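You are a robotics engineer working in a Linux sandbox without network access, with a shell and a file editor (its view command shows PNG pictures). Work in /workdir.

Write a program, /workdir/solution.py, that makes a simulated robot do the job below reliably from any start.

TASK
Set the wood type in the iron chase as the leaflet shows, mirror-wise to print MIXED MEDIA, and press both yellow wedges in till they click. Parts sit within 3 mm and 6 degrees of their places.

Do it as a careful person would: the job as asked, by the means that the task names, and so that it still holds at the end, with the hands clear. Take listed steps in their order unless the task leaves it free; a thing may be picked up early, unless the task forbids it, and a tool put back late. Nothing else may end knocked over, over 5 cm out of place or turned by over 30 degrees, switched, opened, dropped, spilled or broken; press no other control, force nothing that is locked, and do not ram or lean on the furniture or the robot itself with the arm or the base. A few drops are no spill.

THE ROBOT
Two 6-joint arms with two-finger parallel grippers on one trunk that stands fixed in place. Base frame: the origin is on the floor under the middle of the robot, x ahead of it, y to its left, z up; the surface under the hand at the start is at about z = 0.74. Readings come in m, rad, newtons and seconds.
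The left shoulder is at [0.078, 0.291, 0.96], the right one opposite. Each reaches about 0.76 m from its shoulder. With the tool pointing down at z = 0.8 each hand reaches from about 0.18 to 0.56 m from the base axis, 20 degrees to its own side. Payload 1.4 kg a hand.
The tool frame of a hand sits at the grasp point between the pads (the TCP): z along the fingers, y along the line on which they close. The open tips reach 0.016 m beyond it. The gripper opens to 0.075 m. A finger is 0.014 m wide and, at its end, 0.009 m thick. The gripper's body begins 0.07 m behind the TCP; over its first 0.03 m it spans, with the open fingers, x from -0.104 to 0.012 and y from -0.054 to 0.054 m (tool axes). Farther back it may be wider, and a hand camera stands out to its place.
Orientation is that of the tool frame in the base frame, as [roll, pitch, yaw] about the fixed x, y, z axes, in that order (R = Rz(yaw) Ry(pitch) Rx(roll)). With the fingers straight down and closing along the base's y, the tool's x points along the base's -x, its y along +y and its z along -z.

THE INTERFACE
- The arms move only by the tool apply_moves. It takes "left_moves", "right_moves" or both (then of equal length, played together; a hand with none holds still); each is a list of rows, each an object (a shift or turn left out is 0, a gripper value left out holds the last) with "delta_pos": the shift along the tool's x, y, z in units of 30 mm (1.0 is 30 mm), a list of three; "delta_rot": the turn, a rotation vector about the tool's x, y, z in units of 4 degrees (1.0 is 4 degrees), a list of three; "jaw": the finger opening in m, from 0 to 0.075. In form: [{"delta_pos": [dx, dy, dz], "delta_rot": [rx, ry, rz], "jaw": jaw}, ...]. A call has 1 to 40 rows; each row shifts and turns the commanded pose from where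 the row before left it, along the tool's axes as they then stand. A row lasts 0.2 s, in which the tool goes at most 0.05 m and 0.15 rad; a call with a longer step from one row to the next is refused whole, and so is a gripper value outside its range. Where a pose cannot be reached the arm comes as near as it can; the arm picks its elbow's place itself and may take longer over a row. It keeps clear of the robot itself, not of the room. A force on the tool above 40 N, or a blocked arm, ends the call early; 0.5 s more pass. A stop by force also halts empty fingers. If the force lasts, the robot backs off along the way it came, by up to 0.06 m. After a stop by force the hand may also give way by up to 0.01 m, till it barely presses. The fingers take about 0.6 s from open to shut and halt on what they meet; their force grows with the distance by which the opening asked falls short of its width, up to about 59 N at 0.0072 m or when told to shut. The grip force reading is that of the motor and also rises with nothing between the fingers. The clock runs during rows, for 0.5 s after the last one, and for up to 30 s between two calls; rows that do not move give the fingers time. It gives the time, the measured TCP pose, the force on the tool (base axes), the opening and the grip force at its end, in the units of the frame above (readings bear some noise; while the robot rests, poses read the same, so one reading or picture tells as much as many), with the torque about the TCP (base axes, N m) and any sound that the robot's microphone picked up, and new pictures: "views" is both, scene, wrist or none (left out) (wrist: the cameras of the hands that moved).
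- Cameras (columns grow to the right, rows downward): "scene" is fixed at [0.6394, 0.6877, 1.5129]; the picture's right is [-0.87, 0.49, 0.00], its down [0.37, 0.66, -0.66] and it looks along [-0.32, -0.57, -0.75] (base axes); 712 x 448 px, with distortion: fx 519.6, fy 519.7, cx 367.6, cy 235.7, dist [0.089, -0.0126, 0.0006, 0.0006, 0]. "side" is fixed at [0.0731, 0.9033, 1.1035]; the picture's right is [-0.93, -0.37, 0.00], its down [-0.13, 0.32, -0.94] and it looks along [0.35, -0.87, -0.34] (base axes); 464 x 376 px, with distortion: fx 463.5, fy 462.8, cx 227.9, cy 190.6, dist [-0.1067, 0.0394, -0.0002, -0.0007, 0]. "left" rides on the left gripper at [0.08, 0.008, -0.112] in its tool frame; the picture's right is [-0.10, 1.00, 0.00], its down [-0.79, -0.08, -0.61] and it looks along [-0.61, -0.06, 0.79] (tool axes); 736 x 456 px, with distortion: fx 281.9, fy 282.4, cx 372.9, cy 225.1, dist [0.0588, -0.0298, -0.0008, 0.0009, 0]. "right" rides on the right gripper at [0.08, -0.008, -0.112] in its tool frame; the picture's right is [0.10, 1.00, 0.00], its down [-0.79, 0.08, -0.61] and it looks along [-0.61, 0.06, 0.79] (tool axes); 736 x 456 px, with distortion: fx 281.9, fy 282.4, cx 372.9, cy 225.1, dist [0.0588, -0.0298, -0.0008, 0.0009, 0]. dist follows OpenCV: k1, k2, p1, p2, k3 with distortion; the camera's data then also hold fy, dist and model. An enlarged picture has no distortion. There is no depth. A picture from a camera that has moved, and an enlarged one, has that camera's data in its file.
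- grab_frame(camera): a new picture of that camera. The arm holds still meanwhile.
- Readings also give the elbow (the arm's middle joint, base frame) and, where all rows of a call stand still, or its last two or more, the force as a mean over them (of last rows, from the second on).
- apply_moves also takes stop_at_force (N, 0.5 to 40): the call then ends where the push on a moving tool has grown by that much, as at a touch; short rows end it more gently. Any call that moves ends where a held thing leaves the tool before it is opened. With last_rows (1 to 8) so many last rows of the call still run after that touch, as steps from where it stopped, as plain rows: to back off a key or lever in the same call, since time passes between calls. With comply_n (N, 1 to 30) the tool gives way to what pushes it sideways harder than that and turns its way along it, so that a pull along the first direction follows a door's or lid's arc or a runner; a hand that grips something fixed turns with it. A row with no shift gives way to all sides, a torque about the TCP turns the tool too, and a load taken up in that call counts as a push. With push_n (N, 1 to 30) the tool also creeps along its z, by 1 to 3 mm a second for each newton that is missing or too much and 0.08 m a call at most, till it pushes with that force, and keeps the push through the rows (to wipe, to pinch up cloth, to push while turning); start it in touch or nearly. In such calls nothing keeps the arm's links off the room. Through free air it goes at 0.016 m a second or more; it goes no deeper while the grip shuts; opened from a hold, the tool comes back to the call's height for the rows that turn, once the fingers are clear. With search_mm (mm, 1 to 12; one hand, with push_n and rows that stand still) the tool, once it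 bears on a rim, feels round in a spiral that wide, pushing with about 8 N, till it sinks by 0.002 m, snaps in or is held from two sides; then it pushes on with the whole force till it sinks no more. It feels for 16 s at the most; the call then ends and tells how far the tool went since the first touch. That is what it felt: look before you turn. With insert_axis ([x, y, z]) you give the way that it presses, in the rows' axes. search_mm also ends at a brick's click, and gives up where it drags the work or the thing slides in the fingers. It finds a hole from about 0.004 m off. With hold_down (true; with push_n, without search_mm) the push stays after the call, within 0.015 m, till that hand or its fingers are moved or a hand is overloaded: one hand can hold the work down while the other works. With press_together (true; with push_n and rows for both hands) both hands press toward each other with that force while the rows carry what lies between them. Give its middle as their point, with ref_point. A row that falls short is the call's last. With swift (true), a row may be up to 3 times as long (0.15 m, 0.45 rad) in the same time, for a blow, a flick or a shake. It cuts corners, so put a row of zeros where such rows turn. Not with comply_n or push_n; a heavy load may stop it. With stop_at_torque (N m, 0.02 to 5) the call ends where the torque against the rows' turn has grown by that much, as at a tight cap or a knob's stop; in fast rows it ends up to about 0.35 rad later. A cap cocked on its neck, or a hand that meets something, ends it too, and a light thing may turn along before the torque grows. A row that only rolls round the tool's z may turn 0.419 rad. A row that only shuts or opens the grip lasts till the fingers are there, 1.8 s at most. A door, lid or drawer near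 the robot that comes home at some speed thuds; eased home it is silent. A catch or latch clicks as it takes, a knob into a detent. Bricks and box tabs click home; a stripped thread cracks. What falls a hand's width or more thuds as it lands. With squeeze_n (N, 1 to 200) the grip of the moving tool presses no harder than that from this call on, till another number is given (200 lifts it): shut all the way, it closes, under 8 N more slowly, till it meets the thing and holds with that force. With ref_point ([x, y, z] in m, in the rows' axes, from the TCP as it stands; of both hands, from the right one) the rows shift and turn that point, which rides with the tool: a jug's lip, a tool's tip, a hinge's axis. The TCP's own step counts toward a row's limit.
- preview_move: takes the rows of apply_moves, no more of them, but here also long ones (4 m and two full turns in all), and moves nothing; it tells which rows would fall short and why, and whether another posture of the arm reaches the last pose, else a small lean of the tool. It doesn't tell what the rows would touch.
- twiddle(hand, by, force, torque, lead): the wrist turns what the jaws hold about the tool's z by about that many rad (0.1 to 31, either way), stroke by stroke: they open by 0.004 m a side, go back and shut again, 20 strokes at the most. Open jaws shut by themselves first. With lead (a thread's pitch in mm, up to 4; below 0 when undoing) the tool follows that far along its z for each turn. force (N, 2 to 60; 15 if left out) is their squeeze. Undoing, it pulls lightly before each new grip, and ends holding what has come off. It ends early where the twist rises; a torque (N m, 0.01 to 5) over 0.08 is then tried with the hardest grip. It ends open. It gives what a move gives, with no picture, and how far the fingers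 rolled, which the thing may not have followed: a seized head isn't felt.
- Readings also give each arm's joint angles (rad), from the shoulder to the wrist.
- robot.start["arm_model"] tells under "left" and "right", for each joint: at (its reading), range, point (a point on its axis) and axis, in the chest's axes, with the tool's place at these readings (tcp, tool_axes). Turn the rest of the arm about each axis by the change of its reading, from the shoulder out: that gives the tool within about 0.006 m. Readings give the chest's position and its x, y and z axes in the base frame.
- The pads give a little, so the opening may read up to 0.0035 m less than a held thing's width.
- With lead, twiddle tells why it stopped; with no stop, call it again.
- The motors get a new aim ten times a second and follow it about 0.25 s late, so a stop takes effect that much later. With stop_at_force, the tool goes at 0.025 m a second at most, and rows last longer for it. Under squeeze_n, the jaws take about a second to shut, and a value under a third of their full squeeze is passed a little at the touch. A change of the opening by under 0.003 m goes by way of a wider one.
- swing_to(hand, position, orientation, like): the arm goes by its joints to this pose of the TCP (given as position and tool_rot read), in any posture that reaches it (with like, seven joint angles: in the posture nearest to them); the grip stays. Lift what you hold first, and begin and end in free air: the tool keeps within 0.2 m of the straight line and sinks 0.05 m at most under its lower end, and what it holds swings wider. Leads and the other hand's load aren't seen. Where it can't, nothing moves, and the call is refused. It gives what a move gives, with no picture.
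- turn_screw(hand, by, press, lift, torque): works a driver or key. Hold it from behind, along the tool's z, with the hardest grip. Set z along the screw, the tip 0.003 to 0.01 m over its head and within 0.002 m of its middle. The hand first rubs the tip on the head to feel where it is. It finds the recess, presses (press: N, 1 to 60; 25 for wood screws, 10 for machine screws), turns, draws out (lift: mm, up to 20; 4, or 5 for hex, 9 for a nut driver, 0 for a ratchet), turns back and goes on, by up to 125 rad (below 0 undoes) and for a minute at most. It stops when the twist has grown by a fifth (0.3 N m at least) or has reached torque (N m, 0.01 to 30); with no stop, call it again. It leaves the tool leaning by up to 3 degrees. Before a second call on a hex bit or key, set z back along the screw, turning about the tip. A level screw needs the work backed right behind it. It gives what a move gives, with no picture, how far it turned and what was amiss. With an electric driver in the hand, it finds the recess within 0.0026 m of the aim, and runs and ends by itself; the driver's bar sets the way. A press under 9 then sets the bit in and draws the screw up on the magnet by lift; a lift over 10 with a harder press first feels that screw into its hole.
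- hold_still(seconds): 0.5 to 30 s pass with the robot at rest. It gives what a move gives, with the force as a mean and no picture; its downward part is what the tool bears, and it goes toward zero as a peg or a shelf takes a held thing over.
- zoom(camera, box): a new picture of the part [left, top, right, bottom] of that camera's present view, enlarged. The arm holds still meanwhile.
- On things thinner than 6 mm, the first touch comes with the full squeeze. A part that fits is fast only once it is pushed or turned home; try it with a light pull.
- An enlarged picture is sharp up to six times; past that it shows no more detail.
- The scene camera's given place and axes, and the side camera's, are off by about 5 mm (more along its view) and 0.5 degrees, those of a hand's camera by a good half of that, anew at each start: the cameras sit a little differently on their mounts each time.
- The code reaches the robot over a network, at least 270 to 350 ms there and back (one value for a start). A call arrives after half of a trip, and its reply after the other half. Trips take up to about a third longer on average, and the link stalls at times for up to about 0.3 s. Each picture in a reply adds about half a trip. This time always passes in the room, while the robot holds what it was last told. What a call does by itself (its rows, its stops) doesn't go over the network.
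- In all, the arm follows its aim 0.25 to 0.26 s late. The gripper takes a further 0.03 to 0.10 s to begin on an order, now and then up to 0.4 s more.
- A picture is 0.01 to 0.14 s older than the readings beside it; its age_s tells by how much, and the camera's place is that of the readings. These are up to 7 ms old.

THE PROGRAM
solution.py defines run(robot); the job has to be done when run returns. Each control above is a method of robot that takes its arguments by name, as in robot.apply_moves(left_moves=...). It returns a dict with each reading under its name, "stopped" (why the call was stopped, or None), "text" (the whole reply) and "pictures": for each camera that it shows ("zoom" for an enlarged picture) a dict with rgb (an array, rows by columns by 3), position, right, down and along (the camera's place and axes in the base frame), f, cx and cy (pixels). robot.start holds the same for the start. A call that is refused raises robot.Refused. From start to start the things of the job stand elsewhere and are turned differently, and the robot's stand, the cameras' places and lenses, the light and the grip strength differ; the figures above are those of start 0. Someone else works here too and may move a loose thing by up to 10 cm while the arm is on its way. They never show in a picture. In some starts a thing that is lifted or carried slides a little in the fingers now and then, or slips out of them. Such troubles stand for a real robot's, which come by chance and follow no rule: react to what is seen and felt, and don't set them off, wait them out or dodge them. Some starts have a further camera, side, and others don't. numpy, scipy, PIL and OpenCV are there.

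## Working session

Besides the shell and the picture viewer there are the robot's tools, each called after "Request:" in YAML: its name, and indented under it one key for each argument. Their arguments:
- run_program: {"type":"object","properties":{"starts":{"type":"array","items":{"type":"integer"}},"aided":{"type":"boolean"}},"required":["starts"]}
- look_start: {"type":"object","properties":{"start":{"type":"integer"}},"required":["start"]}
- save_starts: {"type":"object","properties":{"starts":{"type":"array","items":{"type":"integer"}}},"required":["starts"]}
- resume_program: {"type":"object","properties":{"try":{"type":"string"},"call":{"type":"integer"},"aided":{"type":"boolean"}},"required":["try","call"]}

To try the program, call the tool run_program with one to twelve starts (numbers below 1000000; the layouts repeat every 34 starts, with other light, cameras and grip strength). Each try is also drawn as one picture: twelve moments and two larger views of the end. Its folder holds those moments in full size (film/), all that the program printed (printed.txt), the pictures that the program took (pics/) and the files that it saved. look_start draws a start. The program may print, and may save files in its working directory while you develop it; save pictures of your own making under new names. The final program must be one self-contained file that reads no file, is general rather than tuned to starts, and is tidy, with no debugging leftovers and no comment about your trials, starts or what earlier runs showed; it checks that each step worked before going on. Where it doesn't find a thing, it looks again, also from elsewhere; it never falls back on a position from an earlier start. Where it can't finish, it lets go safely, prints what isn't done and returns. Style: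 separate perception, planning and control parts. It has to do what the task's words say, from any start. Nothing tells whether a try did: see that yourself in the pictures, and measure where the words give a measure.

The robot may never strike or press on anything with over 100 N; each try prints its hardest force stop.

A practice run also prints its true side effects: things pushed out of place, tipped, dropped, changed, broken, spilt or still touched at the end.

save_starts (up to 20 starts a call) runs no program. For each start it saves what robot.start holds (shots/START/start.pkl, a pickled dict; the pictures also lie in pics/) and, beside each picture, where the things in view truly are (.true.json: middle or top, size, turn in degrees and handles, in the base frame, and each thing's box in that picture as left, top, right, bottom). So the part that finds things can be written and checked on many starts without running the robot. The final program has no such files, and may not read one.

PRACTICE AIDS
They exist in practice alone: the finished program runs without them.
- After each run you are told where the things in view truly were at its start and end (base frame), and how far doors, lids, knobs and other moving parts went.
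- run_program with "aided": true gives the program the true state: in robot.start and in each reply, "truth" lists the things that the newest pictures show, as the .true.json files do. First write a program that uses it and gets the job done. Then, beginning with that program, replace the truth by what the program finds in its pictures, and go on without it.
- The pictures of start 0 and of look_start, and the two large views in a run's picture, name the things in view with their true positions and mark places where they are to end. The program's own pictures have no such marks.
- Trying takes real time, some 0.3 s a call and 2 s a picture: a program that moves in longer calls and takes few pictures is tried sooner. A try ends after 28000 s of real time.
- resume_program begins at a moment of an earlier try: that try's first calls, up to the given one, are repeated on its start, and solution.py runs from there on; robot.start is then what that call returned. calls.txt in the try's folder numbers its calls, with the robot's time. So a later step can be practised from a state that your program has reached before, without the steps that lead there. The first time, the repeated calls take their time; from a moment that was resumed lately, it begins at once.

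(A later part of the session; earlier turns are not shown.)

```bash
cd /workdir; cat src/e_world.py src/c_edges.py
```

```text
# ======================================================================================
# Perception: the table and what lies on it
# ======================================================================================

EVERYWHERE = np.ones(MAP_SHAPE, bool)
LEAFLET_SLOPE, SURE = 58 * DEG, 0.72


def share_of_views(views, test):
    """For each cell of the map, the share of the views showing it in which its colour passes the test."""
    passed = sum((test(*np.moveaxis(colours, -1, 0)) & seen).astype(float) for colours, seen in views)
    return passed / np.maximum(sum(seen.astype(float) for _, seen in views), 1)


class Table:
    """The mat, with its x axis toward the leaflet, and the leaflet's leaning stand as a box."""

    def __init__(self, pictures):
        views = [overhead(picture, MAT_TOP) for picture in pictures]
        self.green = share_of_views(views, is_green)
        mask = cv2.morphologyEx((self.green > 0.4).astype(np.uint8), cv2.MORPH_OPEN, np.ones((5, 5)))
        _, labels, stats, _ = cv2.connectedComponentsWithStats(cv2.dilate(mask, np.ones((15, 15))))
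        cells = MAP_POINTS[(labels == 1 + stats[1:, cv2.CC_STAT_AREA].argmax()) & (mask > 0)]
        middle, size, angle = cv2.minAreaRect(cells.astype(np.float32))
        self.mat = shift(*middle, MAT_TOP) @ turn(Z, wrap(angle * DEG, np.pi / 2))
        self.half = np.sort(size) / 2
        ahead, aside = np.moveaxis((MAP_POINTS - middle) @ self.mat[:2, :2], -1, 0)
        white = share_of_views(views, lambda r, g, b: (b > 0.76 * r) & (r > 130) & (g < 1.1 * r)) > 0.4
        white = cv2.morphologyEx(white.astype(np.uint8), cv2.MORPH_OPEN, np.ones((5, 5))) > 0
        white &= (np.abs(ahead - self.half[0] - 0.04) < 0.06) & (np.abs(aside) < self.half[1])
        foot, left, right = self.half[0], self.half[1], -self.half[1]
        if white.sum() > 200:
            foot = np.percentile(ahead[white], 2)
            right, left = np.percentile(aside[white & (ahead < foot + 0.03)], (0.5, 99.5)) + (-0.02, 0.02)
        self.stand = (self.mat @ shift(foot) @ turn(Y, -LEAFLET_SLOPE),
                      np.array([-0.02, right, -0.3]), np.array([0.34, left, 0]))
        behind = (ahead > foot + 5 * MM) & (aside > right - 0.06) & (aside < left + 0.06)
        self.region = (np.abs(ahead) < self.half[0] + 0.11) & (np.abs(aside) < self.half[1] + 0.11) & ~behind

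    def inset(self, points):
        """How far points lie inside the mat's edge."""
        return (self.half - np.abs(apply(inverse(self.mat), points)[..., :2])).min(-1)


@dataclass(eq=False)
class Part:
    """A part, where it was last seen and how well, the place that it has taken, and grips that failed on it."""
    kind: Kind
    frame: np.ndarray
    quality: float = 0.0
    place: Place = None
    failed_grips: list = field(default_factory=list)

    def middle(self):
        return apply(self.frame, self.kind.size * (0, 0, 0.5))

    def box(self, margin=0.0):
        return self.kind.box(self.frame, margin)

    def stance(self):
        """The frame under the part that is turned as the part is, but for quarter turns that bring z up."""
        up = np.abs(self.frame[2, :3]).argmax()
        z_axis = np.eye(3)[up] * np.sign(self.frame[2, up])
        y_axis = X if up == 1 else Y
        way = pose(matrix=np.c_[np.cross(y_axis, z_axis), y_axis, z_axis])
        size = np.abs(way[:3, :3]).T @ self.kind.size
        return shift(z=self.kind.size[2] / 2) @ way @ shift(z=-size[2] / 2), size

    def has_fallen(self):
        return self.stance()[0][2, 2] < 0.5


def view_quality(picture, point):
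    """Pixels to a millimetre on a level face at the point, in the direction where they are fewest."""
    return picture.detail(point) * max(unit(picture.camera[:3, 3] - point)[2], 0)


class World:
    """All that is known about the things on the table."""

    def __init__(self, table, chase):
        self.table, self.chase, self.parts = table, chase, []

    # ---- what is where ----

    def missing(self):
        return NEEDED - Counter(part.kind for part in self.parts)

    def holder(self, place):
        return next((part for part in self.parts if part.place is place), None)

    def loose(self):
        return [part for part in self.parts if part.place is None]

    def forget(self, part):
        self.parts = [other for other in self.parts if other is not part]

    def beside_chase(self, point):
        """How far a point is from the chase, seen from above; negative over it."""
        return (np.abs(apply(inverse(self.chase), point)[:2]) - CHASE.size[:2] / 2).max()

    def inside(self):
        return [part for part in self.parts if self.beside_chase(part.middle()) < 0]

    def floors(self, point):
        """The heights at which a part near the point may rest."""
        if self.beside_chase(point) > 10 * MM:
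            return [MAT_TOP - MM]
        return self.chase[2, 3] + np.array([BED_FLOOR, CHASE.size[2], 28 * MM])

    def offset(self, part, place):
        return inverse(self.chase @ place.frame) @ part.frame

    def is_seated(self, part, place, highest=6 * MM):
        """Whether a part is down in the chase, so near the place that its neighbours will push it home."""
        off = self.offset(part, place)
        underside = apply(off, np.c_[rectangle(*part.kind.size[:2]), np.zeros(4)])
        return (part.kind is place.kind and underside[:, 2].max() < highest + (part.kind is WEDGE) * 2 * MM
                and -9 * MM < off[0, 3] < 5 * MM and abs(off[1, 3]) < (30 if part.kind is BAR else 6) * MM
                and off[2, 2] > 0.9 and abs(wrap(heading(off), part.kind.period)) < 9 * DEG)

    def row_part(self, place, way):
        """The parts that are set before (-1) or after (1) a place in its row, the nearest first."""
        others = PLACES[PLACES.index(place)::way][1:]
        return [self.holder(other) for other in others if other.row == place.row and self.holder(other)]

    def lag(self, place):
        """By how much the row before a place falls short of being closed up."""
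        return max([0.0] + [-self.offset(part, part.place)[0, 3] for part in self.row_part(place, -1)[:1]])

    def bar_gap(self, bar):
        """The widest gap between the bar and where it lies when it bears on a closed-up far row."""
        return -apply(self.offset(bar, bar.place), [(-0.09, 0, 0), (0.09, 0, 0)])[:, 1].min()

    def blockers(self, but=None):
        """Boxes that may hide a part's edges from a camera; those of the bar are lost where type touches it."""
        walls = [(frame, low + 0.7 * MM, high - 0.7 * MM) for frame, low, high in chase_boxes(self.chase)[1:]]
        margin = 1.5 * MM if but and but.kind is BAR else -0.7 * MM
        return walls + [part.box(margin) for part in self.parts if part is not but]

    def obstacles(self, but=None):
        """Boxes that the hand has to keep clear of; set type counts as deeper, so that no finger rubs along it."""
        return chase_boxes(self.chase) + [
            part.box(np.array([0, 3 * MM, 0]) if part.place and part.kind is not BAR else 0.0)
            for part in self.parts if part is not but]

    # ---- learning from pictures ----

    def fit_chase(self, picture, held=None, radius=12 * MM):
        into, inside = inverse(self.chase), [part for part in self.inside() if part is not held]
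        outline = CHASE.outline.carrying([part.kind.box(into @ part.frame, 0.5 * MM) for part in inside])
        blockers = [part.box(0.5 * MM) for part in self.parts if part not in inside]
        fit = refit_long(picture, outline, self.chase, radius, stiffness(5, 1.2), blockers)
        if fit.score < SURE:
            guess = find_chase(picture, self.table.region).frame
            fit = max(fit, refit_long(picture, outline, guess, radius, stiffness(5, 1.2), blockers),
                      key=lambda fit: fit.score)
        return fit

    def track_chase(self, picture, held=None):
        """Corrects the chase's pose, and with it that of the parts inside; False if it is not seen."""
        fit = self.fit_chase(picture, held)
        change = to_twist(inverse(self.chase) @ fit.frame)
        near = np.linalg.norm(change[:3]) < 10 * MM and np.linalg.norm(change[3:]) < 3 * DEG
        if fit.score < (0.6 if near else SURE) or fit.share < (0.1 if near else 0.3):
            return False
        for part in self.inside():
            if part is not held:
                part.frame = fit.frame @ inverse(self.chase) @ part.frame
        self.chase = fit.frame
        return True

    def measure(self, picture, part):
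        """Fits a part afresh near its known pose; a set part is taken to have moved only on good evidence."""
        blockers, unmoved = self.blockers(part), Fit(part.frame)
        if part.kind is BAR:
            belief = stiffness((6, 4, 2), (0.7, 1.5, 3)) if part.place else stiffness((12, 6, 4), (2, 2, 4))
            start = levelled(part.frame) if lean(part.frame) < 6 * DEG else part.frame
            return refit_long(picture, BAR.outline, start, (5 if part.place else 14) * MM, belief, blockers)
        if part.place:
            unmoved = refit(picture, part.kind, part.frame, 6 * MM, stiffness(3, 3), blockers)
            if unmoved.score > SURE:
                return unmoved
        fit = refit(picture, part.kind, part.frame, 16 * MM, stiffness(6, 4), blockers, swing=6 * DEG)
        if 0.4 < fit.score < 0.8:
            fit = try_leaning(picture, part.kind, fit, blockers)
        return fit if fit.score > unmoved.score + 0.08 else unmoved

    def review(self, picture, parts):
        """Measures those of the parts that are in view and lists the ones seen.

        A loose part that is missed is forgotten at once.  A set one that is missed, or seems out of
        its place, is at first only doubted, by a quality of nil.
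        """
        seen = []
        for part in list(parts):
            quality = view_quality(picture, part.middle())
            share = visible_edges(picture, part.kind.outline, part.frame, self.blockers(part)).share
            if quality < min(0.8 * part.quality, 0.9) or share < 0.35:
                continue
            fit, trusted = self.measure(picture, part), part.place and part.quality
            strayed = trusted and not self.is_seated(Part(part.kind, fit.frame), part.place)
            if fit.score > 0.62 and fit.share > 0.3 and not strayed:
                if quality > 0.7 * part.quality or distance(fit.frame, part.frame) > 8 * MM:
                    part.frame, part.quality = fit.frame, quality
                seen.append(part)
            elif quality > 0.7 and share > 0.6:
                if not trusted:
                    self.forget(part)
                part.quality = 0.0
        return seen

    def review_type(self, picture):
        """Settles, by a picture in which the chase has been tracked, which parts are in their places."""
        for part in self.review(picture, self.inside()[::-1]):
            part.place = next((place for place in PLACES
                               if self.is_seated(part, place) and self.holder(place) in (None, part)), None)
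        for place in PLACES:
            if place.kind in self.missing() and not self.holder(place):
                part = Part(place.kind, self.chase @ place.frame, place=place)
                fit = self.measure(picture, part)
                if self.is_seated(Part(place.kind, fit.frame), place) and self.admit(picture, place.kind, fit, 0.35):
                    self.parts[-1].place = place

    def observe(self, picture):
        """Takes in all that a picture from close by shows."""
        if visible_edges(picture, CHASE.outline, self.chase).share > 0.2 and self.track_chase(picture):
            self.review_type(picture)
        inside = self.inside()
        self.review(picture, [part for part in self.parts if part not in inside])
        self.scan(picture)

    def recognise(self, picture, part):
        """Tries all kinds and turns on a loose part; False if it has turned out to be of another kind."""
        if part.kind is BAR or part.place:
            return True
        known, blockers, point = self.measure(picture, part), self.blockers(part), part.middle() + 10 * MM * Z
        options = [identify(picture, point, SMALL_KINDS, self.floors(point), blockers)]
        if part.has_fallen() and part.kind is not WEDGE:
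            options.append((part.kind, identify_fallen(picture, point, part.kind, self.floors(point), blockers)))
        kind, fit = max(options, key=lambda option: evidence(picture, *option))
        better = evidence(picture, kind, fit) > evidence(picture, part.kind, known) + 0.02
        if better and fit.score > SURE and fit.share > 0.5:
            if kind is not part.kind:
                self.forget(part)
                self.admit(picture, kind, fit)
                return False
            part.frame = nearest_alike(kind, fit.frame, part.frame)
        return True

    def novelties(self, picture, least_quality):
        """Points at which the picture shows something unknown, as long as small parts are missing."""
        tried, known = [], None
        while known != len(self.parts):
            known = len(self.parts)
            for point in lumps(picture, self.table.region, [part.box(3 * MM) for part in self.loose()]):
                if (set(self.missing()) - {BAR} and view_quality(picture, point) > least_quality
                        and all(box_distance(part.box(), point - 10 * MM * Z) > 4 * MM for part in self.loose())
                        and all(np.linalg.norm(point - other) > 8 * MM for other in tried)):
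                    tried.append(point)
                    yield point

    def scan(self, picture):
        """Looks for the missing parts wherever the picture shows something that is not yet known."""
        if BAR in self.missing():
            self.admit(picture, BAR, find_bar(picture, self.table.region, self.blockers()))
        for point in self.novelties(picture, 0.45):
            wanted = [kind for kind in self.missing() if kind is not BAR]
            self.admit(picture, *identify(picture, point, wanted, self.floors(point), self.blockers()))

    def scan_fallen(self, picture):
        """Looks likewise for missing blocks that have fallen over."""
        for point in self.novelties(picture, 1.0):
            fits = [(kind, identify_fallen(picture, point, kind, self.floors(point), self.blockers()))
                    for kind in self.missing() if kind not in (BAR, WEDGE)]
            if fits:
                self.admit(picture, *max(fits, key=lambda entry: entry[1].score))

    def admit(self, picture, kind, fit, least_share=0.55):
        """Adds a well-fitted part if there is room for it, and says whether it did.

        A leaning I must fit better than others, since any dark stripe may pass for one.
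        """
        if fit.score < SURE + 0.08 * (kind is LETTER_I and 12 < lean(fit.frame) / DEG < 60) or fit.share < least_share:
            return False
        part = Part(kind, fit.frame, view_quality(picture, fit.frame[:3, 3]))
        free = all(box_distance(other.box(), part.middle()) > 0 for other in self.parts)
        if free:
            self.parts.append(part)
        return free


# ======================================================================================
# Perception: fitting the edges of a known shape to a picture
# ======================================================================================

class Picture:
    """A picture with its lens, the camera's pose, and a mask of what the hand hides."""

    def __init__(self, data):
        self.rgb = cv2.GaussianBlur(np.asarray(data["rgb"], np.float32), (0, 0), 0.7)
        self.focal = np.array([data["f"], data.get("fy", data["f"])], float)
        self.centre = np.array([data["cx"], data["cy"]], float)
        self.dist = np.array(data.get("dist", np.zeros(5)), float)
        axes = np.array([data["right"], data["down"], data["along"]], float).T
        self.camera = pose(data["position"], Rotation.from_matrix(axes).as_matrix())
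        self.hidden = np.zeros(self.rgb.shape[:2], np.uint8)
        self.slopes = {}

    def project(self, points):
        local = (points - self.camera[:3, 3]) @ self.camera[:3, :3]
        flat = local[..., :2] / np.maximum(local[..., 2:], 1e-3)
        if self.dist.any():
            k1, k2, p1, p2, k3 = self.dist
            x, y = flat[..., 0], flat[..., 1]
            r2 = np.minimum(x * x + y * y, 2.6)
            radial = 1 + r2 * (k1 + r2 * (k2 + r2 * k3))
            flat = np.stack([x * radial + 2 * p1 * x * y + p2 * (r2 + 2 * x * x),
                             y * radial + 2 * p2 * x * y + p1 * (r2 + 2 * y * y)], -1)
        return flat * self.focal + self.centre

    def point_at(self, pixel, height):
        """Where the ray through a pixel meets a level plane."""
        lens = np.array([[self.focal[0], 0, self.centre[0]], [0, self.focal[1], self.centre[1]], [0, 0, 1]])
        flat = cv2.undistortPoints(np.array([[pixel]], float), lens, self.dist)[0, 0]
        ray = self.camera[:3, :3] @ np.r_[flat, 1]
        return self.camera[:3, 3] + ray * (height - self.camera[2, 3]) / min(ray[2], -1e-3)

    def detail(self, point):
        """Pixels to a millimetre at a point."""
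        return self.focal[0] * MM / max((point - self.camera[:3, 3]) @ self.camera[:3, 2], 0.02)

    def hide(self, hulls, margin=2):
        for corners in hulls:
            pixels = np.clip(self.project(corners), -4000, 4000).round().astype(np.int32)
            cv2.fillConvexPoly(self.hidden, cv2.convexHull(pixels), 1)
        self.hidden = cv2.dilate(self.hidden, np.ones((2 * margin + 1,) * 2, np.uint8))

    def shows(self, pixels, border=3):
        height, width = self.hidden.shape
        u, v = pixels[..., 0], pixels[..., 1]
        inside = (u >= border) & (u < width - 1 - border) & (v >= border) & (v < height - 1 - border)
        rows = np.clip(v + 0.5, 0, height - 1).astype(int)
        columns = np.clip(u + 0.5, 0, width - 1).astype(int)
        return inside & (self.hidden[rows, columns] == 0)

    def sample(self, pixels):
        pixels = pixels.astype(np.float32)
        return cv2.remap(self.rgb, pixels[..., 0], pixels[..., 1], cv2.INTER_LINEAR,
                         borderMode=cv2.BORDER_REPLICATE)

    def colour_falls(self, shrink):
        """How the colours fall to the right and downward in the shrunk picture, for their brightness."""
        if shrink not in self.slopes:
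            small = cv2.GaussianBlur(self.rgb, (0, 0), 1.1 * shrink)[::shrink, ::shrink]
            falls = np.dstack([cv2.Sobel(small, -1, 1, 0, ksize=1), cv2.Sobel(small, -1, 0, 1, ksize=1)])
            weight = (1.0 - self.hidden[::shrink, ::shrink]) / (small.mean(-1) + 25)
            self.slopes[shrink] = (-falls * weight[..., None]).astype(np.float32)
        return self.slopes[shrink]


@dataclass
class Edges:
    """The edge points of a shape that a camera can see, and their share of all that face it."""
    index: np.ndarray
    point: np.ndarray
    pixel: np.ndarray
    across: np.ndarray
    colour: np.ndarray
    trust: np.ndarray
    share: float


def behind_boxes(points, eye, boxes):
    """Which points are hidden from the eye by one of the (pose, low corner, high corner) boxes."""
    hidden = np.zeros(len(points), bool)
    for frame, low, high in boxes:
        into = inverse(frame)
        start, ray = apply(into, points), (eye - points) @ into[:3, :3].T + 1e-12
        near, far = (low - start) / ray, (high - start) / ray
        enter, leave = np.minimum(near, far).max(1), np.maximum(near, far).min(1)
        hidden |= (leave > np.maximum(enter, 0)) & (enter < 1)
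    return hidden


def behind_letter(outline, ray, beyond):
    """Which edge points on top of a block have no wood in sight beside them, on the eye's side or beyond."""
    run = ray[:, :2] / np.maximum(ray[:, 2:], 0.1) * np.where(beyond, -RELIEF, RELIEF)[:, None]
    spots = outline.point[:, :2] / MM + 0.6 * outline.second[:, :2] + np.multiply.outer((0.6, 1.2), run)
    columns, rows = np.clip(spots / STENCIL_CELL + STENCIL_SIZE / 2, 0, STENCIL_SIZE - 1).astype(int).T
    return outline.stencil[rows, columns].any(1) & (outline.first[:, 2] > 0.9) & (ray[:, 2] > 0)


def visible_edges(picture, outline, frame, blockers=()):
    """The edges of an outline at the given pose that neither the hand nor one of the boxes hides."""
    eye = picture.camera[:3, 3]
    ray = unit(apply(inverse(frame), eye) - outline.point)
    first, second = (ray * outline.first).sum(1), (ray * outline.second).sum(1)
    raised = outline.relief > 0
    crease = (first > 0) & (second > 0) & ~raised
    seen = np.where(crease, np.minimum(first, second) > 0.12, np.maximum(first, second) > 0)
    seen = np.where(raised, first > 0.15, seen)
    if outline.stencil is not None:
        seen &= ~behind_letter(outline, ray, raised & (second <= 0))
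    sharpness = (outline.first * outline.second).sum(1, keepdims=True)
    leaving = np.where(first[:, None] > 0, outline.second - sharpness * outline.first,
                       outline.first - sharpness * outline.second)
    side = unit(np.cross(outline.tangent, ray))
    side *= np.sign((side * leaving).sum(1, keepdims=True))
    between = outline.first + outline.second
    point = outline.point + outline.radius[:, None] * (np.where(crease[:, None], unit(between), side) - between)
    point = point - (outline.relief * (second > 0))[:, None] * outline.first
    placed = apply(frame, point)
    pixel = picture.project(placed)
    trust = np.where(crease, outline.crease_trust, outline.trust)
    whole = trust[seen].sum()
    seen &= picture.shows(pixel)
    cargo = [(frame @ place, low, high) for place, low, high in outline.cargo]
    seen[seen] = ~behind_boxes(placed[seen], eye, [*blockers, *cargo])
    point, pixel, placed = point[seen], pixel[seen], placed[seen]
    along = unit(picture.project(placed + 0.2 * MM * outline.tangent[seen] @ frame[:3, :3].T) - pixel)
    across = along[:, ::-1] * (1, -1)
    outside = picture.project(placed + 0.2 * MM * side[seen] @ frame[:3, :3].T) - pixel
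    across *= np.sign((across * outside).sum(1, keepdims=True))
    colour = np.where(crease[:, None], outline.crease_colour, outline.colour)[seen]
    return Edges(np.flatnonzero(seen), point, pixel, across, colour, trust[seen], trust[seen].sum() / max(whole, 1))


def edge_strength(fall, level, colour):
    """How well a fall of colour across an edge suits the expected one; no colour means any change."""
    expected = (fall * colour).sum(-1)
    anything = 0.6 * np.sqrt((fall * fall).mean(-1))
    return np.where(np.abs(colour).sum(-1) > 0, expected, anything) / (level + 25)


def find_edges(picture, edges, reach):
    """Looks across each edge point for the real edge: its offset in pixels and its strength, 0 to 1."""
    half = int(np.ceil(2 * reach)) + 2
    steps = np.arange(-half, half + 1.0)
    line = edges.pixel[:, None] + steps[:, None] * edges.across[:, None]
    along = edges.across[:, None, ::-1] * (1, -1)
    profile = (picture.sample(line - along) + picture.sample(line) + picture.sample(line + along)) / 3
    level = (profile[:, :-2] + profile[:, 2:]).mean(-1) / 2
    fall = profile[:, :-2] - profile[:, 2:]
    steps = steps[1:-1]
    raw = edge_strength(fall, 75.0, edges.colour[:, None])
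    strength = np.maximum(raw, 0) * 100 / (level + 25)
    strength = strength / (strength + 0.12)
    peak = (raw[:, 1:-1] >= raw[:, :-2]) & (raw[:, 1:-1] > raw[:, 2:]) & picture.shows(line[:, 2:-2], 0)
    merit = peak * strength[:, 1:-1] ** 2 * np.exp(-0.5 * (steps[1:-1] / reach) ** 2)
    best, rows = merit.argmax(1) + 1, np.arange(len(merit))
    before, here, after = raw[rows, best - 1], raw[rows, best], raw[rows, best + 1]
    fraction = np.clip(0.5 * (after - before) / np.maximum(2 * here - before - after, 1e-9), -0.5, 0.5)
    return steps[best] + fraction, strength[rows, best] * (merit.max(1) > 0)


def edge_slopes(picture, edges, frame):
    """Pixels by which each edge point moves across itself for each part of a twist of the shape."""
    placed = apply(frame, edges.point)
    gradient = np.stack([((picture.project(placed + 1e-5 * axis) - edges.pixel) * edges.across).sum(1) / 1e-5
                         for axis in (X, Y, Z)], 1) @ frame[:3, :3]
    return np.c_[gradient, np.cross(edges.point, gradient)]


def stiffness(shifts, angles):
    """Information matrix of a pose that is known within these millimetres and degrees."""
    spread = np.r_[np.broadcast_to(shifts, 3) * MM, np.broadcast_to(angles, 3) * DEG]
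    return np.diag(spread ** -2.0)


@dataclass
class Fit:
    """A fitted pose, how well the visible edges agree with it (0 to 1), and what share of them is visible."""
    frame: np.ndarray
    score: float = 0.0
    share: float = 0.0
    covariance: np.ndarray = field(default_factory=lambda: np.eye(6))

    def spread(self):
        """The largest uncertainty of the place, in metres."""
        return float(np.sqrt(np.linalg.eigvalsh(self.covariance[:3, :3])[-1]))


def fit_outline(picture, outline, start, prior, belief, blockers=(), reaches=(5, 4, 3, 3, 2, 2, 1.5, 1.2, 1.2)):
    """Moves an outline from start onto its edges; belief says how firmly it is tied to the prior pose."""
    frame, information = start, belief
    for reach in reaches:
        edges = visible_edges(picture, outline, frame, blockers)
        if len(edges.point) < 12:
            return Fit(start)
        offset, strength = find_edges(picture, edges, reach)
        slopes = edge_slopes(picture, edges, frame)
        base = edges.trust * strength ** 2 / (0.8 * reach) ** 2
        away, twist = to_twist(inverse(prior) @ frame), np.zeros(6)
        for width in (1.5 * reach, reach, 0.6 * reach, 0.5 * reach):
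            weight = base / (1 + ((offset - slopes @ twist) / width) ** 2) ** 2
            information = slopes.T @ (weight[:, None] * slopes) + belief
            twist = np.linalg.solve(information, slopes.T @ (weight * offset) - belief @ away)
        frame = frame @ from_twist(twist)
    agreement = np.minimum(strength / 0.6, 1) * np.exp(-0.5 * ((offset - slopes @ twist) / 0.8) ** 2)
    return Fit(frame, float(np.average(agreement, weights=edges.trust)), edges.share, np.linalg.inv(information))
```

```bash
cd /workdir; cat src/g_planning.py src/h_arm.py
```

```text
# ======================================================================================
# Planning: the room around the hand
# ======================================================================================

PLATFORM = (np.eye(4), np.array([-0.3, -0.45, 0.5]), np.array([0.166, 0.45, 0.862]))
HOVER, CARRY = 42 * MM, 46 * MM
PITCHES, FLATTEST_VIEW = np.arange(-35, 51, 5) * DEG, 37 * DEG


def clearance(tools, points, boxes):
    """For each tool pose, the least distance between points that ride on the tool and the boxes."""
    least = np.full(len(tools), 0.05)
    placed = points @ tools[:, :3, :3].transpose(0, 2, 1) + tools[:, None, :3, 3]
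    extent = np.linalg.norm(points, axis=1).max()
    for box in boxes:
        near = box_distance(box, tools[:, :3, 3]) < extent + 0.02
        if near.any():
            least[near] = np.minimum(least[near], box_distance(box, placed[near]).min(1))
    return least


def shortfall(margin, ample):
    """A cost that is nil with an ample margin, one with none left, and endless below that."""
    return np.where(margin < 0, np.inf, np.maximum(1 - margin / ample, 0) ** 2)


def reach_strain(arm, tools, slack=0.0):
    """What it costs to come this near to the limits of the joints; slack (0 to 1) uses up the reserves."""
    joints, stretch = solve(arm.side, tools)
    readings, reserve = np.abs(joints - arm.offsets), 1 - slack
    return (shortfall(stretch - 4 * MM - reserve * 6 * MM, 25 * MM)
            + shortfall(PITCH_LIMIT - readings[:, 3] - (1 + 2 * reserve) * DEG, 6 * DEG)
            + shortfall(ROLL_LIMIT - readings[:, 5] - (1.5 + 3 * reserve) * DEG, 8 * DEG))


def strain(arm, tools, gap, world, boxes, slack=0.0):
    """The cost of each tool pose, for its reach and for the room around the hand."""
    cost = reach_strain(arm, tools, slack)
    within, points = np.isfinite(cost), hand_points(gap)
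    tools, fingers, body = tools[within], points[:-FAR_POINTS], points[-FAR_POINTS:]
    lowest = (tools[:, 2, :3] @ body.T).min(1) + tools[:, 2, 3] - MAT_TOP
    cost[within] += (shortfall(clearance(tools, points, [PLATFORM]) - (1 - 2 * slack) * 4 * MM, 15 * MM)
                     + shortfall(clearance(tools, points, [world.table.stand]) - (1 - slack) * 5 * MM, 25 * MM)
                     + shortfall(lowest - 10 * MM, 15 * MM)
                     + shortfall(clearance(tools, body, boxes) - (1 - slack) * 3 * MM, 15 * MM)
                     + shortfall(clearance(tools, fingers, boxes) + slack * 2 * MM, 5 * MM))
    return cost


def drawn_back(arm, tool, back, height):
    return pose(unit(np.r_[shoulder(arm.side)[:2] - tool[:2, 3], 0]) * back + Z * height) @ tool


def route(arm, start, end, points, world, boxes):
    """Poses that lead to the end so that the points, which ride on the tool, keep clear of everything."""
    def cost(way):
        tools = np.array([tool for a, b in zip([start] + way, way) for tool in between(arm.side, a, b, 0.02)])
        lowest = (tools[:, 2, :3] @ points.T).min(1) + tools[:, 2, 3] - MAT_TOP
        room = np.array([clearance(tools, points, [world.table.stand]) / (30 * MM), (lowest - 20 * MM) / (18 * MM),
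                         clearance(tools, points, [PLATFORM]) / (15 * MM), clearance(tools, points, boxes) / (14 * MM)])
        return (np.maximum(1 - room, 0) ** 4).sum() * 20 + 0.1 * len(tools)

    ways = [[end]]
    for back, height in ((0, 0.03), (0.04, 0.02), (0.08, 0.05), (0, 0.08), (0.15, 0.1)):
        vias = np.array([drawn_back(arm, tool, back, height) for tool in (start, end)])
        vias = list(vias[np.isfinite(reach_strain(arm, vias, 1.0))])
        ways += [[via, end] for via in vias] + [vias + [end]]
    return min(ways, key=cost)


def easiest(arms, options, cost_of):
    """The arm and the option that cost least, or None if none is possible."""
    costs = np.array([cost_of(arm) for arm in arms])
    row, number = np.unravel_index(costs.argmin(), costs.shape)
    return (arms[row], options[number]) if np.isfinite(costs.min()) else None


def plan_poke(world, arms, points, boxes, yaws=(0, 90, 180, 270)):
    """An arm, and its tool's pose over the origin, with which the shut fingertips reach points of the chase."""
    ways = list(itertools.product(np.array(yaws) * DEG, PITCHES))
    options = np.array([upright(0, 0, 0, yaw, pitch) @ pose(-FINGERTIP) for yaw, pitch in ways])
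    tools = [world.chase @ pose(point) @ options for point in points]
    drawback = np.array([(pitch / (25 * DEG)) ** 2 for _, pitch in ways])
    return easiest(arms, options, lambda arm: drawback + reach_strain(arm, raised(tools[0], HOVER), 0.5)
                   + sum(strain(arm, tool, 0, world, boxes, 0.5) for tool in tools))


def viewpoint(world, arms, point, yaw):
    """An arm and a tool pose for a good look at a point of the table, if possible from this direction."""
    ways = np.array(list(itertools.product(np.arange(-80, 81, 20) * DEG, np.arange(0, 31, 10) * DEG, (0.017, 0.06))))
    options = np.array([upright(*point, MAT_TOP, way, pitch) @ shift(back, 0, -0.135) for way, pitch, back in ways])
    drawback = np.abs(ways - (yaw, 0, 0)) @ (1, 1.5, 8)
    return easiest(arms, options, lambda arm: drawback + strain(arm, options, WIDEST, world, [], -1.0)
                   - SIDES[arm.side] * point[1])


def lookouts(table, first):
    """Points from whose views the whole table is seen, starting at the first one and going on to the nearest."""
    left = [apply(table.mat, (x, y, 0))[:2] for x in (-0.1, 0.09) for y in (-0.4, -0.2, 0, 0.2, 0.4)]
    points = [np.array(first)]
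    while left:
        points.append(left.pop(int(np.argmin([np.linalg.norm(point - points[-1]) for point in left]))))
    return points


# ======================================================================================
# Planning: grips, and ways into the chase
# ======================================================================================

@dataclass
class Grip:
    """A tool pose in a part's frame, the width it grips, the opening it comes with, its drawback,
    and how far a slant lowers one of the open fingers."""
    tool: np.ndarray
    width: float
    opening: float
    cost: float = 0.0
    dip: float = 0.0

    def squared(self, kind):
        """The grip as it is once the part has turned square to the pads."""
        return Grip(inverse(squared_up(inverse(self.tool), kind)), self.width, self.opening)

    def suits_chase(self):
        """Whether the fingers come from above, on the part's front and back and near its middle."""
        return abs(self.tool[1, 1]) > 0.98 and self.tool[2, 2] < -0.6 and abs(apply(self.tool, FINGERTIP)[0]) < 20 * MM


def grips_on(part, slants=(0,)):
    """Fingertip grips from above on a part as it lies; a slant leans the hand toward one of its fingers."""
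    (stance, size), grips = part.stance(), []
    styles = [(0, 8, 4.5), (0, 6, 4.5)] + [(slant * DEG, 6 if slant else 8, 8) for slant in slants]
    for quarter in range(4):
        length, width = size[:2] if quarter % 2 == 0 else size[1::-1]
        offsets = (0, 14, -14, 40, -40, 70, -70) if length > 0.1 else (0, 4, -4)
        for pitch, offset, (slant, depth, room) in itertools.product(PITCHES, offsets, styles if width < 0.05 else []):
            sunk = (depth - 3 * abs(np.sin(pitch))) * MM + abs(np.sin(slant)) * width / 2
            tool = (stance @ turn(Z, quarter * np.pi / 2) @ shift(offset * MM, 0, size[2] - sunk) @ turn(X, slant)
                    @ upright(0, 0, 0, 0, pitch) @ pose(-FINGERTIP))
            drawback = ((pitch / (32 * DEG)) ** 2 + abs(slant) / (8 * DEG) + abs(offset) / (length / MM) * 2
                        + (16 - room - depth) / 9 + sum(mismatch(tool, old) < 20 * MM for old in part.failed_grips))
            opening = width + 2 * room * MM
            grips.append(Grip(tool, width, opening, drawback, abs(np.sin(slant)) * opening / 2))
    return grips


def grip_costs(arm, frames, grips, world, boxes, slack=0.0):
    """The cost of taking (or leaving) a part with each grip (rows) at each of the poses (columns).

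    The shut fingers must not catch a neighbour along with the part.
    """
    costs = np.zeros((len(grips), len(frames)))
    for width, opening in {(grip.width, grip.opening) for grip in grips}:
        rows = [number for number, grip in enumerate(grips) if (grip.width, grip.opening) == (width, opening)]
        tools = (frames[None] @ np.array([grips[row].tool for row in rows])[:, None]).reshape(-1, 4, 4)
        cost = strain(arm, tools, opening, world, boxes, slack) + reach_strain(arm, raised(tools, CARRY), slack) / 2
        within, fingers = np.isfinite(cost), hand_points(width)[:-FAR_POINTS]
        cost[within] += shortfall(clearance(tools[within], fingers, boxes) - (1 - slack) * MM, 2 * MM)
        costs[rows] = cost.reshape(len(rows), -1)
    return costs


def taking_costs(arm, part, grips, world, slack):
    costs = grip_costs(arm, part.frame[None], grips, world, world.obstacles(part), slack)[:, 0]
    return costs + [grip.cost for grip in grips]


def way_in(world, place, lift=0.0):
    """Poses of a part in the chase's frame: above its place, entered, and then feeling its way home.

    The part goes in a little off the corner, with the edge that leads held low where its lane is
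    tight, slides up against wall and neighbour, levels out and settles on the floor.  A wedge
    first closes its row up from above the rim.  All but the last pose lie higher by the lift.
    """
    width, depth, _ = place.kind.size
    level, back = place.frame, -7 - min(world.lag(place) / MM, 8)
    tilted = level @ about((0, depth / 2, 0), turn(X, -10 * DEG))
    if place.kind is BAR:
        level = shift(y=-17 * MM) @ level
        tilted = level @ about((width / 2, 0, 0), turn(Y, 4 * DEG))
        steps = [(-8, 0, 28, tilted), (-8, 0, 3, tilted), (7, 0, 3, tilted), (7, 0, 2, level), (4, 0, -4, level)]
    elif place.kind is WEDGE:
        steps = [(back, -1, 29, level), (back, -1, 15, level), (8, -1, 15, level), (-1, -6, 14, tilted),
                 (-1, -6, 6, tilted), (-1, 5, 5, tilted), (-1, 4, 4, level), (-1, -1, -5, level)]
    elif place.row == "near" or world.holder(BAR_PLACE):
        steps = [(back, -6, 29, tilted), (back, -6, 5, tilted), (back + 1, 5, 5, tilted), (-4, 4, 6, level),
                 (11, -1, 6, level), (11, -2, -4, level)]
    else:
        steps = [(back, -7, 29, level), (back, -7, 4, level), (-2, 3, 4, level), (11, 4, 5, level), (11, 6, -3, level)]
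    return [shift(x * MM, y * MM, z * MM + lift * (z > 0)) @ frame for x, y, z, frame in steps]


def setting_costs(arm, place, flip, grips, world, but, slack=0.0):
    """The cost of setting a part in its place with each grip; flip turns it, if it looks the same so.

    A hand pitched far forward costs extra, since its camera then sees the chase too flatly.
    """
    way = world.chase @ np.array(way_in(world, place)) @ flip
    home = raised(way[-1] if place.kind is BAR else world.chase @ place.frame @ flip, 4 * MM)
    costs = np.full(len(grips), np.inf)
    rows = [number for number, grip in enumerate(grips) if grip.suits_chase()]
    if rows:
        tools = np.array([grips[row].tool for row in rows])
        costs[rows] = strain(arm, home @ tools, grips[rows[0]].width + 2 * MM, world, world.obstacles(but), slack)
        costs[rows] += 2.5 * (tools[:, 2, 2] > -np.cos(FLATTEST_VIEW))
        for frame in (*way[:-1], raised(way[0], 10 * MM)):
            costs[rows] += reach_strain(arm, frame @ tools, slack) / len(way)
    return costs


def tipped(part, grip):
    """A fallen part's pose over the origin once the hand has pitched it most of a quarter turn nearer
    to upright, so that it drops into that stance; None if this grip cannot do it."""
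    lying = inverse(part.stance()[0])
    for axis in np.outer((1, -1), (lying @ grip.tool)[:3, 1]):
        way = turn(axis, 78 * DEG) @ lying
        if way[2, 2] > lying[2, 2] + 0.5 and (way @ grip.tool)[2, 2] < -np.cos(46 * DEG):
            points = apply(way, part.kind.points())
            return shift(*-points.mean(0)[:2], -points[:, 2].min()) @ way
    return None


# ======================================================================================
# Planning: the next move of a part
# ======================================================================================

@dataclass
class Plan:
    """How one arm moves a part: into its place (with a flip), or else to a spot on the mat."""
    cost: float
    part: Part
    arm: Linkage = None
    grip: Grip = None
    flip: np.ndarray = None
    spot: np.ndarray = None


def free_spots(world, part, clear):
    """Level poses on the mat at which a part, in its present stance, would have this much room around it."""
    xs, ys = (np.arange(-half + 0.04, half - 0.035, 0.035) for half in world.table.half)
    frames = np.array([world.table.mat @ shift(x, y) @ turn(Z, angle * DEG)
                       for x in xs for y in ys for angle in range(0, 360, 20)])
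    edge = np.c_[rectangle(*part.stance()[1][:2]), np.full(4, 10 * MM)]
    edge = np.vstack([edge + share * (np.roll(edge, 1, 0) - edge) for share in np.arange(0, 1, 0.25)])
    corners = edge @ frames[:, :3, :3].transpose(0, 2, 1) + frames[:, None, :3, 3]
    frames = frames[world.table.inset(corners).min(1) > 15 * MM]
    frames = frames[clearance(frames, edge, world.obstacles(part)) > clear]
    return frames[np.linspace(0, len(frames) - 1, min(len(frames), 700)).astype(int)]


def cheapest(grips, costs, count):
    """A few cheap grips that differ from each other in their direction, with their costs."""
    chosen = []
    for number in np.argsort(costs):
        if np.isfinite(costs[number]) and len(chosen) < count and all(
                mismatch(grip.tool, grips[number].tool) > 13 * MM for grip, _ in chosen):
            chosen.append((grips[number], costs[number]))
    return chosen


def detour(world, part, spots):
    return 0.7 * sum(np.linalg.norm(spots[:, :2, 3] - frame[:2, 3], axis=1) for frame in (part.frame, world.chase))


def plan_setting(world, arms, part, place, slack):
    grips, plans = grips_on(part), []
    for arm in arms:
        taking = taking_costs(arm, part, grips, world, slack)
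        for flip in flips_of(part.kind):
            costs = taking + setting_costs(arm, place, flip, grips, world, part, slack)
            plans.append(Plan(costs.min(), part, arm, grips[costs.argmin()], flip=flip))
    return min(plans, key=lambda plan: plan.cost)


def tipping_grips(part):
    return [grip for grip in grips_on(part) if tipped(part, grip) is not None]


def plan_righting(world, arms, part, slack):
    spots, grips, best = free_spots(world, part, 26 * MM), tipping_grips(part), Plan(np.inf, part)
    for arm in arms if grips and len(spots) else []:
        for grip, cost in cheapest(grips, taking_costs(arm, part, grips, world, slack), 2):
            frames = spots @ tipped(part, grip)
            costs = grip_costs(arm, frames, [grip], world, world.obstacles(part))[0] + detour(world, part, frames)
            if cost + costs.min() < best.cost:
                best = Plan(cost + costs.min(), part, arm, grip, spot=frames[costs.argmin()])
    return best


def later_grips(world, arms, part, place, slack):
    """The (arm, grip, cost) choices by which a part could be righted or set from a handy spot."""
    grips = tipping_grips(part) if part.has_fallen() else grips_on(part)
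    drawback, choices = np.array([grip.cost for grip in grips]), []
    for arm, flip in itertools.product(arms, flips_of(part.kind)):
        costs = setting_costs(arm, place, flip, grips, world, part, slack) if place else 0.0
        choices += [(arm, grip, cost) for grip, cost in cheapest(grips, costs + drawback, 5)]
    return choices


def plan_staging(world, arms, part, place, slack):
    """The best way to move a part to a free spot from which one of the arms can go on with it."""
    boxes, best = world.obstacles(part), Plan(np.inf, part)
    spots = free_spots(world, part, (26 - 12 * slack) * MM) @ inverse(part.stance()[0])
    onward = np.full(len(spots), np.inf)
    for arm, grip, cost in later_grips(world, arms, part, place, slack) if len(spots) else []:
        onward = np.minimum(onward, cost + grip_costs(arm, spots, [grip], world, boxes)[0])
    spots, onward = spots[np.isfinite(onward)], onward[np.isfinite(onward)]
    grips = grips_on(part, (0, 10, -10, 20, -20) if slack else (0,))
    for arm in arms if len(spots) else []:
        for grip, cost in cheapest(grips, taking_costs(arm, part, grips, world, slack), 4):
            leaving = grip_costs(arm, spots, [grip.squared(part.kind)], world, boxes)[0]
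            costs = cost + leaving + onward + detour(world, part, spots)
            if costs.min() < best.cost:
                best = Plan(costs.min(), part, arm, grip, spot=spots[costs.argmin()])
    return best


def plan_part(world, arms, part, place, slack):
    """The best next move for a part on its way to a place, or, with no place, merely out of the way."""
    direct = Plan(np.inf, part)
    if part.has_fallen():
        direct, place = plan_righting(world, arms, part, slack), None
    elif place:
        direct = plan_setting(world, arms, part, place, slack)
    if direct.cost < (np.inf if part.has_fallen() else 1.5):
        return direct
    staged = plan_staging(world, arms, part, place, slack)
    staged.cost += 1.2
    return min(direct, staged, key=lambda plan: plan.cost)


def plan_move(world, arms, place):
    """The next move toward filling a place; fallen parts and parts in the way are dealt with first."""
    followers, inside = world.row_part(place, 1), world.inside()
    urgent = followers[-1:] or [part for part in world.loose() if part in inside or part.has_fallen()]
    for parts in (urgent, [] if followers else [part for part in world.loose() if part.kind is place.kind]):
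        for slack in (0.0, 0.5, 1.0):
            plans = [plan_part(world, arms, part, place if part.kind is place.kind else None, slack) for part in parts]
            if any(np.isfinite(plan.cost) for plan in plans):
                return min(plans, key=lambda plan: plan.cost)
    return None


def nearest_spot(world, arm, part, grip):
    """A free spot near a part in the hand at which the arm can leave it, or None."""
    spots = free_spots(world, part, 12 * MM) @ inverse(part.stance()[0])
    for slack in (0.3, 1.0) if len(spots) else ():
        costs = grip_costs(arm, spots, [grip], world, world.obstacles(part), slack)[0] + 4 * detour(world, part, spots)
        if np.isfinite(costs.min()):
            return spots[costs.argmin()]
    return None


# ======================================================================================
# Control: one arm
# ======================================================================================

FAST, GENTLE = 0.036, 0.005
SHIFT_UNIT, TURN_UNIT, MOST_ROWS = 0.03, 4 * DEG, 40
JOINT_STOPS = np.array([np.inf, np.inf, np.inf, PITCH_LIMIT, np.inf, ROLL_LIMIT])
CLOSE_UP = [140, 0, 600, 285]


class JointPlay:
    """Learns how far each joint trails its aim: a steady sag plus friction against the motion."""

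    def __init__(self):
        self.state = np.r_[np.zeros(6), 0.25, 0.75, 0.45, 0.25, 0.35, 0.3] * DEG
        self.noise = np.array([0.1, 0.2, 0.3, 0.3, 0.13, 0.1]) * DEG
        self.covariance = np.diag(np.repeat((0.3, 0.12), 6) * DEG) ** 2

    def lead(self, motion):
        return self.state[:6] + self.state[6:] * np.tanh(motion / (0.06 * DEG))

    def doubt(self, sag, friction):
        """Widens the uncertainty by these shares of the noise."""
        self.covariance += np.diag(np.r_[sag * self.noise, friction * self.noise]) ** 2

    def learn(self, lag, motion, wobble):
        """Takes in the lag after a motion; wobble is a mix of joints by which the arm may miss its aim anyway."""
        moved = np.abs(motion) > 0.15 * DEG
        rows = np.c_[np.eye(6), np.diag(np.sign(motion))][moved]
        noise = (np.diag(self.noise ** 2) + np.outer(wobble, wobble))[np.ix_(moved, moved)]
        gain = self.covariance @ rows.T @ np.linalg.inv(rows @ self.covariance @ rows.T + noise)
        self.state += gain @ (lag[moved] - rows @ self.state)
        self.covariance -= gain @ rows @ self.covariance


class Arm(Linkage):
    """An arm with its gripper and camera; clicks counts those heard during its calls."""

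    def __init__(self, robot, side):
        super().__init__(side, np.zeros(6))
        self.robot, self.clicks = robot, 0
        self.take(robot.start)
        self.play, self.aim = JointPlay(), self.read
        mount = find_mount(robot.start["pictures"][side], side, self.gap)
        self.mount = mount.frame if mount.score > 0.6 else nominal_mount(side)
        self.told_mount = inverse(self.read) @ Picture(robot.start["pictures"][side]).camera

    def take(self, reply):
        """Takes over the readings of a reply."""
        angles = reply[f"{self.side}_tool_rot"]
        self.read = pose(reply[f"{self.side}_position"], Rotation.from_euler("xyz", angles).as_matrix())
        self.gap = reply[f"{self.side}_finger_gap"]

    def call(self, control, **arguments):
        reply = getattr(self.robot, control)(**arguments)
        self.clicks += any(sound in str(reply.get("heard")) for sound in ("snap", "click"))
        return reply

    def read_joints(self):
        return solve(self.side, self.read)[0]

    def tool(self):
        return forward(self.side, self.read_joints() + self.offsets)

    def look(self, box=CLOSE_UP):
        """A new picture of the hand's camera: the box enlarged, or without one the whole view."""
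        if box is None:
            picture = Picture(self.call("grab_frame", camera=self.side)["pictures"][self.side])
        else:
            picture = Picture(self.call("zoom", camera=self.side, box=list(box))["pictures"]["zoom"])
        self.read = picture.camera @ inverse(self.told_mount)
        picture.camera = self.tool() @ self.mount
        picture.hide([apply(self.tool(), hull) for hull in hand_hulls(self.gap)])
        return picture

    def sighting(self, fit):
        """A list with the sighting of the chase that a good fit in the newest picture stands for, else an empty one."""
        if fit.score < 0.78 or fit.share < 0.45:
            return []
        return [Sighting(self.side, self.read_joints(), inverse(self.tool()) @ fit.frame, fit.covariance)]

    def send(self, aims, jaw=None):
        """Leads the commanded pose through the aims; False if the arm was stopped or held back."""
        rows = []
        for aim in aims:
            twist = to_twist(inverse(self.aim) @ aim)
            count = int(np.ceil(max(np.linalg.norm(twist[:3]) / 0.048, np.linalg.norm(twist[3:]) / 0.145, 1)))
            for left in range(count, 0, -1):
                step = to_twist(inverse(self.aim) @ aim) / left
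                self.aim = self.aim @ from_twist(step)
                rows.append({"delta_pos": (step[:3] / SHIFT_UNIT).tolist(),
                             "delta_rot": (step[3:] / TURN_UNIT).tolist()})
        if jaw is not None:
            rows[0]["jaw"] = float(np.clip(jaw, 0, WIDEST))
        for first in range(0, len(rows), MOST_ROWS):
            reply = self.call("apply_moves", **{f"{self.side}_moves": rows[first:first + MOST_ROWS]})
            self.take(reply)
            if reply["stopped"] or "out of reach" in reply["text"] or "would meet" in reply["text"]:
                self.aim = self.read
                self.play.doubt(2, 0)
                return False
        return True

    def aim_for(self, joints, motion):
        return forward(self.side, np.clip(joints + self.play.lead(motion), -JOINT_STOPS, JOINT_STOPS))

    def follow(self, tools, pace=FAST, touching=False, jaw=None):
        """Moves the tool through the poses, each joint led by as much as it is known to trail."""
        start = joints = self.read_joints()
        aims = []
        for tool in tools:
            steps = between(self.side, forward(self.side, joints + self.offsets), tool, pace)
            for number, step in enumerate(solve(self.side, np.array(steps))[0] - self.offsets):
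                motion = (step - joints) * len(steps)
                aims += [self.aim_for(angles, motion) for angles in ([step] if number else [joints, step])]
                joints = step
        done = self.send(aims, jaw)
        change = min(0.13 + np.abs(self.read_joints() - start).max(), 0.4)
        self.play.doubt(change, change / 4)
        if done and not touching:
            slopes = jacobian(self.side, joints)
            nod = np.linalg.lstsq(slopes, np.r_[np.zeros(3), 0.4 * DEG * slopes[3:, 1]], rcond=0.005)[0]
            self.play.learn(solve(self.side, self.aim)[0] - self.read_joints(), motion, nod)
        return done

    def settle(self, tool, within, pace=2 * GENTLE):
        """Moves to a pose in free air until the readings agree with it.

        If the tool stays above the pose, it has met something, and its lag teaches nothing.
        """
        learnt = copy.deepcopy(self.play)
        for tries in range(5):
            self.play.doubt(0.2 * tries, 0.2 * tries)
            self.follow([tool], pace)
            if self.miss(tool) < within * (1 + tries / 8):
                return
        if self.tool()[2, 3] - tool[2, 3] > 3.5 * MM:
            self.play = learnt
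        self.play.doubt(1, 0)

    def miss(self, tool):
        return mismatch(self.tool(), tool)

    def set_jaw(self, jaw, pressing=False):
        """Opens or shuts the fingers, with the arm resting where it is or else pressing on."""
        self.send([self.aim if pressing else self.aim_for(self.read_joints(), np.zeros(6))] * 3, jaw)
        return self.gap
```

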